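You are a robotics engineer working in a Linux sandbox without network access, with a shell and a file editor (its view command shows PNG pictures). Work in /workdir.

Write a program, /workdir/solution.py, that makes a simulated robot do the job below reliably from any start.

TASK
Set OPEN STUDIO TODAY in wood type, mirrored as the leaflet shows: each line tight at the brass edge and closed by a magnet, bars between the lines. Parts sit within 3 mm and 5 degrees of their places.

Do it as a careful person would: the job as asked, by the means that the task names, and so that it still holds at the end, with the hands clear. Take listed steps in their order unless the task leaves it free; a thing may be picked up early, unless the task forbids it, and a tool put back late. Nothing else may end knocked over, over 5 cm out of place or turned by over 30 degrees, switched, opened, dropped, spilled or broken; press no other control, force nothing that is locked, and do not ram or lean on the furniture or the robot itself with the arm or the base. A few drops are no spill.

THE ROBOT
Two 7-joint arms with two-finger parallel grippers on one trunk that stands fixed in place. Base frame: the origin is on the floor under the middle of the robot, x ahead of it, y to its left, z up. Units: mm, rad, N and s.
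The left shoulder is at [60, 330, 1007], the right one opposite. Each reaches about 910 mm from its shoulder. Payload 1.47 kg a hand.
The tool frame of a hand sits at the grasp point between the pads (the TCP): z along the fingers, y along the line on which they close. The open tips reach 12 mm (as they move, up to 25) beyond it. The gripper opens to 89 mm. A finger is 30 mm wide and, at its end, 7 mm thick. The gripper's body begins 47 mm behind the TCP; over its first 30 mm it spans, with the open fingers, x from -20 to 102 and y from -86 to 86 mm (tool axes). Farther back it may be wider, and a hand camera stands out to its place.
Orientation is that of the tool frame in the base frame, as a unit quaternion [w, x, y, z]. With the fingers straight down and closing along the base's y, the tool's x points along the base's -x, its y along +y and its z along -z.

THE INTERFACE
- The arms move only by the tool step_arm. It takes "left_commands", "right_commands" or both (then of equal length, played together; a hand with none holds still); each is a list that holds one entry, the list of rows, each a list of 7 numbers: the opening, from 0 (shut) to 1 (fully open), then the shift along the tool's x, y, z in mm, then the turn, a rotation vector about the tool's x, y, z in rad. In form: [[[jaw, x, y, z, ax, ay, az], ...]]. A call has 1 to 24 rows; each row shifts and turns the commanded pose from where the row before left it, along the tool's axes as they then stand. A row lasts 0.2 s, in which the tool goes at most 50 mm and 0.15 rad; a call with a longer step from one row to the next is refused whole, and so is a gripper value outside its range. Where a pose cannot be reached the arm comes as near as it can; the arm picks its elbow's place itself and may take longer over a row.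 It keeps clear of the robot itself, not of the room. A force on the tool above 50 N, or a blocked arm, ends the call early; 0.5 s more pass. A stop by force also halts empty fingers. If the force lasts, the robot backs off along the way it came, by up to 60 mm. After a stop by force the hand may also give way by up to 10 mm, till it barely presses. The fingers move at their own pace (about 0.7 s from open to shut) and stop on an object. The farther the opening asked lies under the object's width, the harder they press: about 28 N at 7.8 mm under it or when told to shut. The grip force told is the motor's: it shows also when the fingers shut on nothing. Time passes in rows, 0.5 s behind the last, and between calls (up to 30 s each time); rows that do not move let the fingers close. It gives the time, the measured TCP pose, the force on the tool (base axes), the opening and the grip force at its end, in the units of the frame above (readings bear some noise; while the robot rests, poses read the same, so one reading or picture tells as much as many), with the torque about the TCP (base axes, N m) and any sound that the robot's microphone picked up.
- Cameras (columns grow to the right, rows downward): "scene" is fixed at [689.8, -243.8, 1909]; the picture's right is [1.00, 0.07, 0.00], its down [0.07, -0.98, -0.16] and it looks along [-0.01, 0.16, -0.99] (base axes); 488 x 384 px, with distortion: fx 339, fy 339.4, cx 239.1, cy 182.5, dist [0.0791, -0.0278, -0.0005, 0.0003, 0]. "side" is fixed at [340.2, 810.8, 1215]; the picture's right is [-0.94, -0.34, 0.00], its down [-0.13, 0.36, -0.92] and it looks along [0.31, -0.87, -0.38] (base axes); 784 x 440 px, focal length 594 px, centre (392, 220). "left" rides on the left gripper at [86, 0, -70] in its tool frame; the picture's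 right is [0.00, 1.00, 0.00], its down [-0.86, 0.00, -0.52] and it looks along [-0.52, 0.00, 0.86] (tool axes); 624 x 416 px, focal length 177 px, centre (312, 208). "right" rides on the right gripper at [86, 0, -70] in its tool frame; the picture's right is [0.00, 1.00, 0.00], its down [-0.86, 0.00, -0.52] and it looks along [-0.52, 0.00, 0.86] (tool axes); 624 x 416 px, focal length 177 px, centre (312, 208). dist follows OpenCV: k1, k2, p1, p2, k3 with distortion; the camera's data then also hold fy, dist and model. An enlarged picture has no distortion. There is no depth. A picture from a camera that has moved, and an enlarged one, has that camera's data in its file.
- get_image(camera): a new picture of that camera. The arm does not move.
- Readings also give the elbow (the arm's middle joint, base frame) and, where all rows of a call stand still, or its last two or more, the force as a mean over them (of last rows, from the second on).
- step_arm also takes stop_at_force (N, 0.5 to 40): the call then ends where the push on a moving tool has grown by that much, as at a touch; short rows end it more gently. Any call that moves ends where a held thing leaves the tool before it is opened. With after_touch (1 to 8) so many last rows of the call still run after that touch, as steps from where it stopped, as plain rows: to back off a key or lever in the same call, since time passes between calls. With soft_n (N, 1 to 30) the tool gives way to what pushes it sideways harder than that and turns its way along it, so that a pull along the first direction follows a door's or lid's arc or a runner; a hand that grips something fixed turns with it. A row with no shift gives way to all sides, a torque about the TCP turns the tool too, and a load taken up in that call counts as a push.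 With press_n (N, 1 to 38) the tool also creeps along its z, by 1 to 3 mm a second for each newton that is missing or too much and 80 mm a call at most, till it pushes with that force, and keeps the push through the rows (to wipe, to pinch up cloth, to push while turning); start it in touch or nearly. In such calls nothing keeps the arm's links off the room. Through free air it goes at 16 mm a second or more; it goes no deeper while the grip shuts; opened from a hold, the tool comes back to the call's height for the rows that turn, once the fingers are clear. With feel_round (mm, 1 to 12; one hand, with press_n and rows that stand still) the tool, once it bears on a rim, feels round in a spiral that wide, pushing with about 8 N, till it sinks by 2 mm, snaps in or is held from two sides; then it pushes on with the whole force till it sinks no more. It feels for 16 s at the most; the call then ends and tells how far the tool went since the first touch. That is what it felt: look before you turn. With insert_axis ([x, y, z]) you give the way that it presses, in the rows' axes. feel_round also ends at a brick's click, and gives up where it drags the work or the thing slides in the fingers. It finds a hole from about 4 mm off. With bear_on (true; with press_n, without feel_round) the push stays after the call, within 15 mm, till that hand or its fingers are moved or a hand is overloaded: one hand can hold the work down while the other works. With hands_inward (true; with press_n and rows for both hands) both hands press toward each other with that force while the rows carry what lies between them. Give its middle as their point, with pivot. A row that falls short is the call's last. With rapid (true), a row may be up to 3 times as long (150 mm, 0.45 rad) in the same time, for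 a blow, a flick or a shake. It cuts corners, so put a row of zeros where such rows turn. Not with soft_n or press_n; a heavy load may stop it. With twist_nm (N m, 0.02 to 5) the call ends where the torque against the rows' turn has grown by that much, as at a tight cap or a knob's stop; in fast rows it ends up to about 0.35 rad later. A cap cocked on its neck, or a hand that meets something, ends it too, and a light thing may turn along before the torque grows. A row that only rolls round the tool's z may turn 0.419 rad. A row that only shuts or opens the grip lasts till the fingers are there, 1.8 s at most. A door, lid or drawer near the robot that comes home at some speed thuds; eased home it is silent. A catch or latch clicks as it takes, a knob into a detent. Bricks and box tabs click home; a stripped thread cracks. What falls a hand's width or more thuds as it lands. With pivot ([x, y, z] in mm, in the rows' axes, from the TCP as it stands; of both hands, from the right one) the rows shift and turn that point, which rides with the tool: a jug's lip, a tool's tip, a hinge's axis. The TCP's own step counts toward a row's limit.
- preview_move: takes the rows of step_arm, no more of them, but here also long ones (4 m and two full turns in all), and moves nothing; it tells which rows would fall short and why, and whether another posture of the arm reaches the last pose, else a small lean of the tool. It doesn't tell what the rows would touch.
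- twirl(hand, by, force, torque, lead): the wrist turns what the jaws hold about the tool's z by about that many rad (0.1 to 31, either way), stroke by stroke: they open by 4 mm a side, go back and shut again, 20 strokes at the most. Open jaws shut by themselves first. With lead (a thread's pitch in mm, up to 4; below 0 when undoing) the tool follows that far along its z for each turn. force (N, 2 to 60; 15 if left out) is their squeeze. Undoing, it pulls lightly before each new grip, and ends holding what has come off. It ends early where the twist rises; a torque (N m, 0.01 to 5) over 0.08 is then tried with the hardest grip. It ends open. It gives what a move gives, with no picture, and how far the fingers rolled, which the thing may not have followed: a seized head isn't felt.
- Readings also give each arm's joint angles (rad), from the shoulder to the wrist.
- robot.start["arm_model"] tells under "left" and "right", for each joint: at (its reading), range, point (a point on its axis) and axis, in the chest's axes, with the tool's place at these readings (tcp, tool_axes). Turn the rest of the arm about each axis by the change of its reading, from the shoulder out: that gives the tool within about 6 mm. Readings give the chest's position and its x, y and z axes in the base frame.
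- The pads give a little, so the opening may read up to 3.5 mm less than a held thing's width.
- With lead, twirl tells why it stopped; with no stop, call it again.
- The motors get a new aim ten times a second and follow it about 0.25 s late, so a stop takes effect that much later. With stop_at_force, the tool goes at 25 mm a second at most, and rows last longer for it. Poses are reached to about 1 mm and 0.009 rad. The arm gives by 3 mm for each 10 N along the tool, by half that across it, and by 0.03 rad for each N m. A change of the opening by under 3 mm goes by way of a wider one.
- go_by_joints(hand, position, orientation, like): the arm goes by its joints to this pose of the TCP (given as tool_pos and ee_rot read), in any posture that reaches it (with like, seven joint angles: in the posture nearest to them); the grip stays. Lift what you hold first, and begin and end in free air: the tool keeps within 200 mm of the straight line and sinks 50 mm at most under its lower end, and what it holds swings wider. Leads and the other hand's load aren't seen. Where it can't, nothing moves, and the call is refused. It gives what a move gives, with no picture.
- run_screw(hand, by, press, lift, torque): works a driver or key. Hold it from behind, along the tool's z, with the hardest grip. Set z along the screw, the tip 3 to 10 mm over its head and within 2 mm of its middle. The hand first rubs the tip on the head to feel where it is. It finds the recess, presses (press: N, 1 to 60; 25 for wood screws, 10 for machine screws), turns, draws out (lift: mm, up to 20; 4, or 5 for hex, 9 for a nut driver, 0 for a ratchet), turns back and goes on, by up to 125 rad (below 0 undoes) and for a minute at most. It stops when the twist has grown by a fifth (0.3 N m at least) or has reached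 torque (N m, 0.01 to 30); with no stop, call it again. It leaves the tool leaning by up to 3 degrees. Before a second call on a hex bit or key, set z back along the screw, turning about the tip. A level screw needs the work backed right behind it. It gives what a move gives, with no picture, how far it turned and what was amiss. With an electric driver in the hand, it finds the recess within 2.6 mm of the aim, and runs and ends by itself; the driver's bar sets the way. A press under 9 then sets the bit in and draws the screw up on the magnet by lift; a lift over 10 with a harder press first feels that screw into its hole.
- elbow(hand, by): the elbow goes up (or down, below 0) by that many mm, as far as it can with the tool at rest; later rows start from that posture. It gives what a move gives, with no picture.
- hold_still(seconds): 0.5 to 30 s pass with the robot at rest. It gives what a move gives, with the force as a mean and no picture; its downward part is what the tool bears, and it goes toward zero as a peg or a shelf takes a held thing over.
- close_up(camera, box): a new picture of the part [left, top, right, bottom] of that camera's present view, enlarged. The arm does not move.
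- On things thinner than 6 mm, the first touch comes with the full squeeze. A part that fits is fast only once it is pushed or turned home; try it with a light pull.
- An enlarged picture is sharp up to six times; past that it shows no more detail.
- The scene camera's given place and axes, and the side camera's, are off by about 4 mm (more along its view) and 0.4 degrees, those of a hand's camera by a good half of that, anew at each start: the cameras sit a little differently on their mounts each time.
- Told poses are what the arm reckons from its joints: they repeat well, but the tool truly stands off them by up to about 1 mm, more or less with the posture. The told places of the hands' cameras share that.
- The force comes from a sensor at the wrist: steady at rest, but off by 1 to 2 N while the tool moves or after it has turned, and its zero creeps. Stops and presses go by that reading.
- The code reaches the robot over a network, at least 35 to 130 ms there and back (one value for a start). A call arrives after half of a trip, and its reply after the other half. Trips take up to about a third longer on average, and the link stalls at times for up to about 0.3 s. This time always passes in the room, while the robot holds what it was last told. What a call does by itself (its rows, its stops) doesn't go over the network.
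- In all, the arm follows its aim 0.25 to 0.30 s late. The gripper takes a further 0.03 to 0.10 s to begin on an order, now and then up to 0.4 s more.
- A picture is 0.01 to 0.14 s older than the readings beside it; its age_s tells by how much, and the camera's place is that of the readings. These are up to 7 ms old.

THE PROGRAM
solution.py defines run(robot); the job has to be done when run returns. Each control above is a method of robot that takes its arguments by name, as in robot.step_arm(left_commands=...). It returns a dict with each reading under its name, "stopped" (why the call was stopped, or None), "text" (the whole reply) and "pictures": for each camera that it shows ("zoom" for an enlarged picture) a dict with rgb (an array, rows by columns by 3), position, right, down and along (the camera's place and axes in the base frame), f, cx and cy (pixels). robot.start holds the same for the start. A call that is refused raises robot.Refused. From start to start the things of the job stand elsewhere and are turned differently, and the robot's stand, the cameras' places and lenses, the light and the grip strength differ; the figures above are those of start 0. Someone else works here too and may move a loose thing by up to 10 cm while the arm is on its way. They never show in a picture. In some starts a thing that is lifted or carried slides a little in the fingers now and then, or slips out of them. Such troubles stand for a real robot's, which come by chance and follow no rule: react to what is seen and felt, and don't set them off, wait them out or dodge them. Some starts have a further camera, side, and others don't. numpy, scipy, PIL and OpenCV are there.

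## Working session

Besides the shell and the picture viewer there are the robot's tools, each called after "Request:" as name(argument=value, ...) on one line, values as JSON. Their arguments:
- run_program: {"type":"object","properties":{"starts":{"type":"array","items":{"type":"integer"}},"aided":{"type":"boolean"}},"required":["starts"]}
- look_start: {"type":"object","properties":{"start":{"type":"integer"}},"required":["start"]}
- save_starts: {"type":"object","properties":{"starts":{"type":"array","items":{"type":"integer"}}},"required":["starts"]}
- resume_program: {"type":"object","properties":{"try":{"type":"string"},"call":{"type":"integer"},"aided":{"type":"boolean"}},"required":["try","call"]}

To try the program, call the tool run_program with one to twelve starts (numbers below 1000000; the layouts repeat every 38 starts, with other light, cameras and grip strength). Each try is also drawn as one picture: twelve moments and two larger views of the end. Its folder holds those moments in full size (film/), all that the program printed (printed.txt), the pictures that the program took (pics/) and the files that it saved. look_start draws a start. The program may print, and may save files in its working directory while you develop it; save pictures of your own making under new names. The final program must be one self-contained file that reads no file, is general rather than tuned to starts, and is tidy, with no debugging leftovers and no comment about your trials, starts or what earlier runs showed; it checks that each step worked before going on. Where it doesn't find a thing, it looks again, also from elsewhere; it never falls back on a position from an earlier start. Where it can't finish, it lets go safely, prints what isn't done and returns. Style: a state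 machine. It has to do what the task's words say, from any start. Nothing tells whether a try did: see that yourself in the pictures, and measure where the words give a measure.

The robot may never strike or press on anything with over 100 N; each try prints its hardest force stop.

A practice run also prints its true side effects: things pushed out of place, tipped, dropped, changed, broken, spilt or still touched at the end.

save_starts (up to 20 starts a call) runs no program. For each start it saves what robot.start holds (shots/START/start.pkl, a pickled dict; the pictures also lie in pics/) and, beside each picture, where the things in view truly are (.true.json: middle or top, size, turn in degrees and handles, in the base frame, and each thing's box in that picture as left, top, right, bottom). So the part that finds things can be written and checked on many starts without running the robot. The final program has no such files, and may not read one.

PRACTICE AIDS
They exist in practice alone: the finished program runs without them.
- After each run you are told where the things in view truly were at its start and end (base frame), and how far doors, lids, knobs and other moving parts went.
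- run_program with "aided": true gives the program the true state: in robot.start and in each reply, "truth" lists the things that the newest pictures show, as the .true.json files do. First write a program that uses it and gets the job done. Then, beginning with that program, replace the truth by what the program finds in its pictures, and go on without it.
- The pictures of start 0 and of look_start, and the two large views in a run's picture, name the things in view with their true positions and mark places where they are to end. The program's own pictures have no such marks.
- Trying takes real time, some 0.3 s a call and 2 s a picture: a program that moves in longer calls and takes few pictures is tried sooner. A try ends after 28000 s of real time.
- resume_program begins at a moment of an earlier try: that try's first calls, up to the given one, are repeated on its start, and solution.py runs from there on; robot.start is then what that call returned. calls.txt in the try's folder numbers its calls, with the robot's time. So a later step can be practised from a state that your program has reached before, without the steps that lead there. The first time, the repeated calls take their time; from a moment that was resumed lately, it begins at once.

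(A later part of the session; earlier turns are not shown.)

View /workdir/pics/a.png

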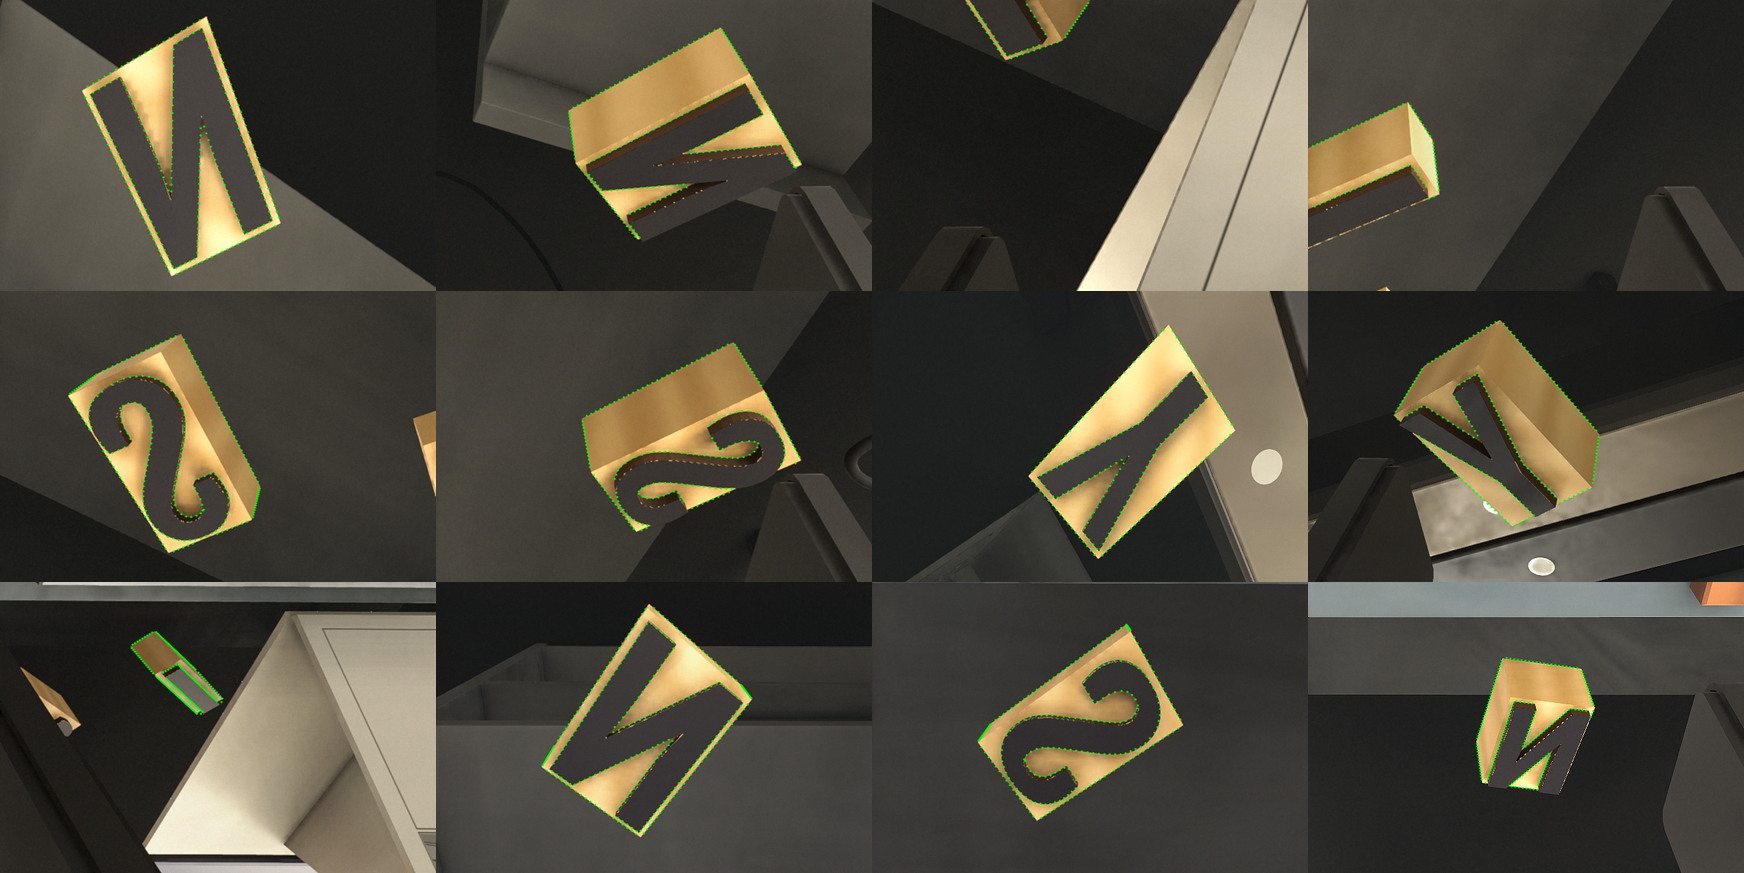

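```bash
cd /workdir && ls -la . src dev runs && wc -l src/*.py && cat src/10_head.py src/20_geometry.py
```

```text
.:
total 60
drwxr-xr-x  8 agent agent  4096 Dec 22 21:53 .
drwxr-xr-x 22 root  root   4096 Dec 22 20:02 ..
drwxr-xr-x  2 agent agent  4096 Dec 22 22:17 dev
drwxr-xr-x  2 agent agent  4096 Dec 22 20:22 pics
drwxr-xr-x  9 agent agent  4096 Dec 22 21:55 runs
drwxr-xr-x 40 agent agent  4096 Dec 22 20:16 shots
-rw-r--r--  1 agent agent 27991 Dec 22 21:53 solution.py
drwxr-xr-x  2 agent agent  4096 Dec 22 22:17 src
drwxr-xr-x  3 agent agent  4096 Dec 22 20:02 start0

dev:
total 85272
drwxr-xr-x 2 agent agent     4096 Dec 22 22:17 .
drwxr-xr-x 8 agent agent     4096 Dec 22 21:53 ..
-rw-r--r-- 1 agent agent     8361 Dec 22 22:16 G0.pkl
-rw-r--r-- 1 agent agent      725 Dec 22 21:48 G8.pkl
-rw-r--r-- 1 agent agent     5761 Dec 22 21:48 ba_chase.py
-rw-r--r-- 1 agent agent     2799 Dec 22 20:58 base0.py
-rw-r--r-- 1 agent agent     3028 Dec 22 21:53 collect.py
-rw-r--r-- 1 agent agent     1310 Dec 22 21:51 env.py
-rw-r--r-- 1 agent agent 87235604 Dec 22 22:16 gl.pkl
-rw-r--r-- 1 agent agent      707 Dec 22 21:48 gl0.py
-rw-r--r-- 1 agent agent     3601 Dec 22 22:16 glyphs.py
-rw-r--r-- 1 agent agent     3199 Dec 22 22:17 glyphs2.py
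-rw-r--r-- 1 agent agent     4332 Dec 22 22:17 glyphs3.py
-rw-r--r-- 1 agent agent     1280 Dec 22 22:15 lib.py
-rw-r--r-- 1 agent agent      548 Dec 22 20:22 mont.py
-rw-r--r-- 1 agent agent      505 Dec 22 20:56 ortho.py
-rw-r--r-- 1 agent agent      179 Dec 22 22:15 t1.py

runs:
total 36
drwxr-xr-x 9 agent agent 4096 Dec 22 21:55 .
drwxr-xr-x 8 agent agent 4096 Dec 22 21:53 ..
drwxr-xr-x 3 agent agent 4096 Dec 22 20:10 002_start1
drwxr-xr-x 4 agent agent 4096 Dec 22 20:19 004_start2
drwxr-xr-x 4 agent agent 4096 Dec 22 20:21 005_start2
drwxr-xr-x 4 agent agent 4096 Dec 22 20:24 006_start11
drwxr-xr-x 4 agent agent 4096 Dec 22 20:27 007_start11
drwxr-xr-x 4 agent agent 4096 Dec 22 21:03 008_start8
drwxr-xr-x 4 agent agent 4096 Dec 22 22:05 009_start10

src:
total 52
drwxr-xr-x 2 agent agent 4096 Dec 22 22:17 .
drwxr-xr-x 8 agent agent 4096 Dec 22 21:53 ..
-rw-r--r-- 1 agent agent 1432 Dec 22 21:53 10_head.py
-rw-r--r-- 1 agent agent 2779 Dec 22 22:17 15_type.py
-rw-r--r-- 1 agent agent 2105 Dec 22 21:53 20_geometry.py
-rw-r--r-- 1 agent agent 8549 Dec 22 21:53 30_views.py
-rw-r--r-- 1 agent agent 6826 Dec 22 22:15 40_press.py
-rw-r--r-- 1 agent agent 3936 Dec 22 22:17 45_parts.py
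-rw-r--r-- 1 agent agent 7247 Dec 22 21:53 60_arm.py
   35 src/10_head.py
   45 src/15_type.py
   81 src/20_geometry.py
  181 src/30_views.py
  139 src/40_press.py
   73 src/45_parts.py
  151 src/60_arm.py
  705 total
"""Sets OPEN STUDIO TODAY in wood type, in the order that the leaflet shows.

Lengths are in mm. The press's frame has its origin in the middle of the chase's floor, its x toward
the first line and its y away from the brass edge. A part's frame has its origin in the part's middle,
its z toward the face and its y toward the head of the letter, or along a bar or magnet.
"""
from collections import namedtuple
from itertools import product

import cv2
import numpy as np
from scipy.spatial.transform import Rotation

LINES = ("OPEN", "STUDIO", "TODAY")

# The press: a chase with a channel for each line, on a steel bed that lies on the desk.
WORK_HEIGHT = 762.0
BED_Z, DESK_Z = -4.0, -12.0
BED_HALF = (112.0, 355.0)
WALL_HEIGHT, CHAMFER = 12.0, 1.0
CHASE_INNER, CHASE_OUTER = (78.75, 100.0), (90.75, 106.0)
BRASS_Y = -92.0
PITCH = 58.5
TEETH = ((-78.75, -38.5), (-20.0, 20.0), (38.5, 78.75))

# The hands.
FULL_OPENING = 89.0
PAD_HALF_WIDTH, PAD_THICKNESS = 15.0, 7.0
TIP_REACH = ((0, 22, 33, 44, 55, 67, 78, 89), (24.3, 24.8, 24.4, 23.4, 21.7, 19.1, 16.0, 12.1))
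CAMERA_IN_TOOL = np.array([[0.0, -0.8562, -0.5166, 86.0],
                           [1.0, 0.0, 0.0, 0.0],
                           [0.0, -0.5166, 0.8562, -70.0],
                           [0.0, 0.0, 0.0, 1.0]])
SHOULDERS = {"left": np.array([60.0, 330.0, 1007.0]), "right": np.array([60.0, -330.0, 1007.0])}
ARM_SPAN, WRIST_BACK, WRIST_ASIDE = 649.0, 247.0, 76.0


# --------------------------------------------------------------------------- geometry

X, Y, Z = np.eye(3)


def rotation(vector):
    return cv2.Rodrigues(np.asarray(vector, float))[0]


def rotation_vector(matrix):
    return Rotation.from_matrix(matrix).as_rotvec()


def turn(axis, degrees):
    return rotation(axis * np.radians(degrees))


def pose(R=np.eye(3), p=(0, 0, 0)):
    T = np.eye(4)
    T[:3, :3], T[:3, 3] = R, p
    return T


def inverse(T):
    return pose(T[:3, :3].T, -T[:3, :3].T @ T[:3, 3])


def apply(T, points):
    return np.asarray(points, float) @ T[:3, :3].T + T[:3, 3]


def twist(x):
    """The pose of a shift x[:3] and a rotation vector x[3:6]."""
    return pose(rotation(x[3:6]), x[:3])


def shifted(T, shift):
    return pose(T[:3, :3], T[:3, 3] + shift)


def heading(vector):
    return np.degrees(np.arctan2(vector[1], vector[0]))


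def wrapped(degrees):
    return (degrees + 180) % 360 - 180


def degrees_between(A, B):
    return np.degrees(np.arccos(np.clip((np.sum(A[:3, :3] * B[:3, :3]) - 1) / 2, -1, 1)))


def distance(A, B):
    return np.linalg.norm(A[:3, 3] - B[:3, 3])


def corners(low, high):
    return np.array(list(product(*zip(low, high))), float)


def along(a, b, spacing):
    """Evenly spread points on the segment from a to b, its ends left out."""
    a, b = np.asarray(a, float), np.asarray(b, float)
    n = max(1, round(np.linalg.norm(b - a) / spacing))
    return a + (b - a) * ((np.arange(n) + 0.5) / n)[:, None]


def hidden(eye, points, boxes):
    """Which points lie behind one of the boxes, each given as (pose, low corner, high corner)."""
    result = np.zeros(len(points), bool)
    for T, low, high in boxes:
        back = inverse(T)
        start = apply(back, points)
        ray = apply(back, eye) - start
        ray[np.abs(ray) < 1e-9] = 1e-9
        t0, t1 = (np.asarray(low) - start) / ray, (np.asarray(high) - start) / ray
        enter, leave = np.minimum(t0, t1).max(1), np.maximum(t0, t1).min(1)
        result |= (enter < leave) & (enter < 1) & (leave * np.linalg.norm(ray, axis=1) > 0.6)
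    return result
```

```bash
cd /workdir && cat src/30_views.py src/40_press.py
```

```text
# --------------------------------------------------------------------------- pictures

class View:
    """A picture of a hand's camera, with the hand as it then stood."""

    def __init__(self, picture, arm):
        self.rgb = picture["rgb"].astype(np.float32)
        self.f = picture["f"]
        self.centre = np.array([picture["cx"], picture["cy"]]) - 0.5
        u, _, v = np.linalg.svd(np.c_[picture["right"], picture["down"], picture["along"]])
        self.told = pose(u @ v, picture["position"])
        self.tool, self.opening, self.lens = arm.tool, arm.opening, arm.lens
        self._smooth = None

    @property
    def camera(self):
        return self.told @ self.lens.offset

    @property
    def smooth(self):
        """The picture without its grain and colour cast."""
        if self._smooth is None:
            self._smooth = cv2.GaussianBlur(self.rgb, (0, 0), 0.9) * self.lens.gain
        return self._smooth

    def pixels(self, seen):
        """Where points given in the camera's frame show."""
        return seen[..., :2] / np.maximum(seen[..., 2:], 1.0) * self.f + self.centre

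    def project(self, points):
        return self.pixels(apply(inverse(self.camera), points))

    def on_plane(self, pixels, z):
        """Where the rays through the pixels meet the level plane at height z."""
        flat = (np.asarray(pixels, float) - self.centre) / self.f
        ray = np.concatenate([flat, np.ones_like(flat[..., :1])], -1) @ self.camera[:3, :3].T
        eye = self.camera[:3, 3]
        return eye + ray * (z - eye[2]) / np.minimum(ray[..., 2:], -1e-3)

    def contains(self, pixels, margin=3):
        size = np.array(self.rgb.shape[1::-1])
        return np.all((pixels >= margin) & (pixels < size - 1 - margin), -1)

    def plan(self, image, T, xs, ys):
        """The image as seen from above on the xy plane of T: rows along xs, columns along ys."""
        grid = np.stack(np.broadcast_arrays(xs[:, None], ys[None, :], 0.0), -1)
        u = self.project(apply(T, grid)).astype(np.float32)
        return cv2.remap(image, u[..., 0], u[..., 1], cv2.INTER_LINEAR)

    def mask(self, material):
        r, g, b = np.moveaxis(self.smooth, -1, 0)
        warm = r - b
        hue = (g - b) / np.maximum(warm, 1)
        rich = warm / np.maximum(r, 1)
        if material == "red":
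            return (r - g > 40) & (rich > 0.42) & (hue < 0.17)
        if material == "brown":
            return (warm > 18) & (rich > 0.36) & (hue >= 0.17) & (hue < 0.46)
        if material == "brass":
            return (warm > 40) & (rich > 0.62) & (hue > 0.6)
        if material == "paper":
            return (np.minimum(r, b) > 110) & (np.abs(rich) < 0.25)
        glaring = (self.rgb[..., 0] > 235) & (warm > 22) & (hue > 0.5)
        return (warm > 32) & (r > 70) & (rich > 0.3) & (hue >= 0.46) & (hue < 1.1) | glaring

    def finger_boxes(self):
        """The hand's own parts, as boxes that may hide things."""
        return [(self.tool, low, high) for low, high in hand_boxes(self.opening)[:SEEN_HAND_BOXES]]


class Lens:
    """How a hand's camera truly sits and tints, against what is told."""

    def __init__(self):
        self.offset = np.eye(4)
        self.gain = np.ones(3, np.float32)


Edges = namedtuple("Edges", "points tangents inward")
Fit = namedtuple("Fit", "x support count")
FIT_STEPS = np.array([0.01] * 3 + [1e-4] * 3)


def edge_profiles(view, T, edges, tint, reach):
    """The edge strength across each model edge, out to reach mm on both sides."""
    seen = apply(T, edges.points)
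    u = view.pixels(seen)
    tangent = view.pixels(seen + 0.1 * edges.tangents @ T[:3, :3].T) - u
    normal = tangent[:, ::-1] * [1, -1] / np.maximum(np.linalg.norm(tangent, axis=1), 1e-9)[:, None]
    scale = view.f / np.maximum(seen[:, 2], 1.0)
    if tint is not None:
        inward = view.pixels(seen + 0.1 * edges.inward @ T[:3, :3].T) - u
        normal *= np.where((normal * inward).sum(1) < 0, -1, 1)[:, None]
    half = int(np.clip(np.ceil(2 * reach * np.median(scale)), 4, 40))
    step = np.maximum(0.5, reach * scale / half)
    offsets = np.arange(-half - 1, half + 2) * step[:, None]
    at = (u[:, None] + offsets[..., None] * normal[:, None]).astype(np.float32)
    colours = cv2.remap(view.smooth, at[..., 0], at[..., 1], cv2.INTER_LINEAR, borderMode=cv2.BORDER_REPLICATE)
    if tint is None:
        level = np.log(colours + 12)
        strength = np.linalg.norm(level[:, 2:] - level[:, :-2], axis=-1) * 100
    else:
        level = colours @ np.float32(tint)
        strength = np.maximum(level[:, 2:] - level[:, :-2], 0)
    return u, normal, scale, offsets[:, 1:-1], strength


def nearest_edges(offsets, strength, floor):
    """The offset of the best edge in each profile, and whether there is a clear one."""
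    closeness = 1 - 0.5 * np.linspace(-1, 1, strength.shape[1]) ** 2
    peak = np.zeros_like(strength, bool)
    peak[:, 1:-1] = (strength[:, 1:-1] >= strength[:, :-2]) & (strength[:, 1:-1] > strength[:, 2:])
    best = np.clip(np.argmax(strength * peak * closeness, 1), 1, strength.shape[1] - 2)
    rows = np.arange(len(best))
    left, mid, right = (strength[rows, best + k] for k in (-1, 0, 1))
    fraction = np.clip(0.5 * (right - left) / np.maximum(2 * mid - left - right, 1e-6), -0.5, 0.5)
    offset = offsets[rows, best] + fraction * (offsets[:, 1] - offsets[:, 0])
    return offset, peak[rows, best] & (mid > floor)


def fit_edges(model, views, place, spread, reaches, blockers=(), start=None):
    """Fits parameters x, of prior spread `spread`, so that the model's edges lie on the pictures' edges.

    place(x, view) gives the model's pose in the view's camera frame. Each entry of reaches is one
    round, and tells how far (mm) edges are sought in it. Parameters come in sixes, as for twist().
    """
    spread = np.asarray(spread, float)
    free = np.flatnonzero(spread)
    x = np.zeros(len(spread)) if start is None else np.array(start, float)
    steps = np.resize(FIT_STEPS, len(x))
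    sets, support, count = [], 0.0, 0
    for turn_number, reach in enumerate(reaches):
        if turn_number % 3 == 0:
            sets = [visible_edges(model, view, place(x, view), blockers) for view in views]
        jacobians, residuals, found, close = [], [], [], []
        for view, edges in zip(views, sets):
            if len(edges.points) < 4:
                continue
            u, normal, scale, offsets, strength = edge_profiles(view, place(x, view), edges, model.tint, reach)
            offset, clear = nearest_edges(offsets, strength, model.edge_floor)
            columns = []
            for i in free:
                nudged = x.copy()
                nudged[i] += steps[i]
                moved = view.pixels(apply(place(nudged, view), edges.points)) - u
                columns.append((moved * normal).sum(1) / scale / steps[i])
            jacobians.append(np.array(columns).T)
            residuals.append(offset / scale)
            found.append(clear)
            close.append(clear & (np.abs(offset) < np.maximum(0.45 * scale, 1.2)))
        if not residuals:
            return Fit(x, 0.0, 0)
        J, r, found = np.vstack(jacobians), np.concatenate(residuals), np.concatenate(found)
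        support, count = float(np.concatenate(close).mean()), len(r)
        width = max(0.3 * reach, 0.12)
        prior = 1 / spread[free] ** 2
        change = np.zeros(len(free))
        for k in range(4):
            weight = found / (1 + ((r - J @ change) / (width * (3 if k == 0 else 1))) ** 2) / (4 * width ** 2)
            change = np.linalg.solve(J.T @ (J * weight[:, None]) + np.diag(prior),
                                     J.T @ (weight * r) - prior * x[free])
        x[free] += change
    return Fit(x, support, count)


def visible_edges(model, view, T, blockers):
    """The model's edges that the view should show when the model has pose T in the camera's frame."""
    edges = model.edges(view, T)
    seen = apply(T, edges.points)
    keep = view.contains(view.pixels(seen)) & (seen[:, 2] > 20)
    keep &= ~hidden(view.camera[:3, 3], apply(view.camera, seen), view.finger_boxes() + list(blockers))
    return Edges(*(array[keep] for array in edges))


def fit_pose(model, views, T, spread, reaches, blockers=()):
    """Refines the pose T of a model; spread is along and about the model's own axes."""
    seen = {id(view): inverse(view.camera) @ T for view in views}
    fit = fit_edges(model, views, lambda x, view: seen[id(view)] @ twist(x), spread, reaches, blockers)
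    return T @ twist(fit.x), fit


# --------------------------------------------------------------------------- the chase

def chase_boxes(T=np.eye(4), top=WALL_HEIGHT):
    (xi, yi), (xo, yo) = CHASE_INNER, CHASE_OUTER
    spans = [((xi, xo), (-yo, yo)), ((-xi, xi), (yi, yo))] + [(tooth, (-BRASS_Y, yi)) for tooth in TEETH]
    return [(T, (min(s * x0, s * x1), min(s * y0, s * y1), BED_Z), (max(s * x0, s * x1), max(s * y0, s * y1), top))
            for (x0, x1), (y0, y1) in spans for s in (1, -1)]


class ChaseEdges:
    """Every crease of the chase, of whatever shade."""

    tint, edge_floor = None, 2.5

    def __init__(self):
        (xi, yi), (xo, yo), h, c, face = CHASE_INNER, CHASE_OUTER, WALL_HEIGHT, CHAMFER, -BRASS_Y
        lines = [((x, -88, z), (x, 88, z), 4) for x, z in ((xi, 0), (xi, h - c), (xi + c, h), (xo - c, h))]
        lines += [((-77, y, h), (77, y, h), 4) for y in (yi + c, yo - c)]
        for a, b in TEETH:
            lines += [((a + 2, y, z), (b - 2, y, z), 3) for y, z in ((face, 0), (face, h - c), (face + c, h))]
            for x, inward in ((a, 1), (b, -1)):
                if abs(x) < xi:
                    lines += [((x + inward * c, face + 1.5, h), (x + inward * c, yi - 0.5, h), 1.5),
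                              ((x, face + 0.5, 0), (x, yi - 0.5, 0), 2), ((x, face, 1), (x, face, h - 2), 2)]
        points = [along(a, b, spacing) for a, b, spacing in lines]
        tangents = np.vstack([np.tile(np.subtract(b, a) / np.linalg.norm(np.subtract(b, a)), (len(p), 1))
                              for (a, b, _), p in zip(lines, points)])
        points = np.vstack(points)
        self.points = np.vstack([points, points * [-1, -1, 1]])
        self.tangents = np.vstack([tangents, tangents * [-1, -1, 1]])
        self.solids = chase_boxes(top=WALL_HEIGHT - CHAMFER)

    def edges(self, view, T):
        keep = ~hidden(inverse(T)[:3, 3], self.points, self.solids)
        return Edges(self.points[keep], self.tangents[keep], self.tangents[keep])


class BrassEdges:
    """The outlines of the three brass pieces."""

    tint, edge_floor = (0.0, 1.0, -1.0), 4.0

    def __init__(self):
        self.pieces = [BoxOutline((a, -CHASE_INNER[1], 0), (b, BRASS_Y, WALL_HEIGHT - 0.3), 2.0) for a, b in TEETH]
        self.solids = chase_boxes(top=WALL_HEIGHT - CHAMFER)[:4]

    def edges(self, view, T):
        eye = inverse(T)[:3, 3]
        edges = Edges(*map(np.vstack, zip(*(piece.seen_from(eye) for piece in self.pieces))))
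        keep = ~hidden(eye, edges.points, self.solids)
        return Edges(*(array[keep] for array in edges))


class BoxOutline:
    """Points on the twelve edges of a box."""

    def __init__(self, low, high, spacing, end_spacing=None):
        self.corners = corners(low, high)
        middle, half = (np.add(low, high) / 2, np.subtract(high, low) / 2)
        rows = []
        for i, s, t in product(range(3), (1, -1), (1, -1)):
            axis, first, second = np.eye(3)[i], s * np.eye(3)[i - 1], t * np.eye(3)[i - 2]
            through, extent = middle + (first + second) * half, axis * (half - 0.7)
            step = end_spacing if end_spacing and half[i] < half.max() else spacing
            rows += [(p, axis, first, second) for p in along(through - extent, through + extent, step)]
        self.points, self.tangents, self.first, self.second = np.moveaxis(np.array(rows), 1, 0)

    def seen_from(self, eye):
        ray = eye - self.points
        rim = ((self.first * ray).sum(1) > 0) != ((self.second * ray).sum(1) > 0)
        return Edges(self.points[rim], self.tangents[rim], -(self.first + self.second)[rim])


CHASE, BRASS = ChaseEdges(), BrassEdges()


def chase_guesses(view, z, count=3):
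    """Poses at which the view shows three brass pieces in a row, with a bare floor beside them."""
    cell, reach = 2.0, 420.0
    middle = view.on_plane(np.array(view.rgb.shape[1::-1]) / 2, z)
    ticks = np.arange(-reach, reach, cell)
    brass = view.plan(view.mask("brass").astype(np.float32), pose(p=middle + 8 * Z), ticks, ticks)
    r, _, b = np.moveaxis(view.smooth, -1, 0)
    tinted = view.plan(((r - b > 30) | (r + b < 70)).astype(np.float32), pose(p=middle), ticks, ticks)
    near = np.arange(-110.0, 111.0, cell)
    grid = np.stack(np.broadcast_arrays(near[:, None], near[None, :], 0.0), -1)
    guesses = []
    for yaw in range(0, 360, 4):
        x, y, _ = np.moveaxis(np.abs(grid @ turn(Z, yaw)), -1, 0)
        piece = (y < 4.5) & ((x < 20) | (x > 38.5) & (x < 79))
        around = (y < 14) & (x < 92) & ~piece
        score = cv2.filter2D(brass, -1, np.float32(piece / piece.sum() - around / around.sum()))
        i, j = np.unravel_index(score.argmax(), score.shape)
        T = pose(turn(Z, yaw), middle + [ticks[i], ticks[j], 0]) @ pose(p=(0, 4 - BRASS_Y, 0))
        floor = apply(T, along((0, -70, 0), (0, 80, 0), 4)[:, None] + along((-65, 0, 0), (65, 0, 0), 8)) - middle
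        cells = np.clip(((floor[..., :2] + reach) / cell).astype(int), 0, len(ticks) - 1)
        guesses.append((score[i, j] - tinted[cells[..., 0], cells[..., 1]].mean(), T))
    guesses.sort(key=lambda guess: -guess[0])
    chosen = []
    for score, T in guesses:
        if score > 0.1 and all(distance(T, other) > 40 for other in chosen):
            chosen.append(T)
    return chosen[:count]


def fit_chase_coarsely(view, T):
    """The chase's level pose in a view, from a guess that may be some mm and degrees off."""
    T, _ = fit_pose(BRASS, [view], T, (15, 15, 0, 0, 0, 0.1), (9, 6, 4))
    T, _ = fit_pose(BRASS, [view], T, (15, 15, 15, 0, 0, 0.1), (4, 3, 2))
    return fit_pose(CHASE, [view], T, (3, 3, 5, 0, 0, 0.02), (3, 2, 1.5, 1, 0.7, 0.5))


def calibrate_lens(views, T):
    """Sets the lens's offset from views of the chase at several rolls; gives the chase's pose and the fit."""
    lens = views[0].lens
    start = {id(view): inverse(view.camera) @ T for view in views}

    def place(x, view):
        return inverse(twist(x[:6])) @ start[id(view)] @ twist(x[6:])

    spread = (3, 3, 3, 0.005, 0.005, 0.005, 10, 10, 3, 0, 0, 0.05)
    fit = fit_edges(BRASS, views, place, spread, (8, 6, 4, 3, 2, 1.5))
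    fit = fit_edges(CHASE, views, place, spread, (2, 1.5, 1, 0.8, 0.6, 0.5, 0.5), start=fit.x)
    lens.offset = lens.offset @ twist(fit.x[:6])
    return T @ twist(fit.x[6:]), fit


def balance_white(views, T):
    """Sets the lens's gain so that the chase's floor shows grey."""
    floor = apply(T, along((-60, 0, 0), (60, 0, 0), 10)[:, None] + along((0, -70, 0), (0, 70, 0), 10)).reshape(-1, 3)
    samples = []
    for view in views:
        u = view.project(floor)
        u = u[view.contains(u) & ~hidden(view.camera[:3, 3], floor, view.finger_boxes())].astype(int)
        samples.append(view.rgb[u[:, 1], u[:, 0]])
    shade = np.median(np.vstack(samples), 0)
    views[0].lens.gain = np.float32(shade.mean() / shade)
```

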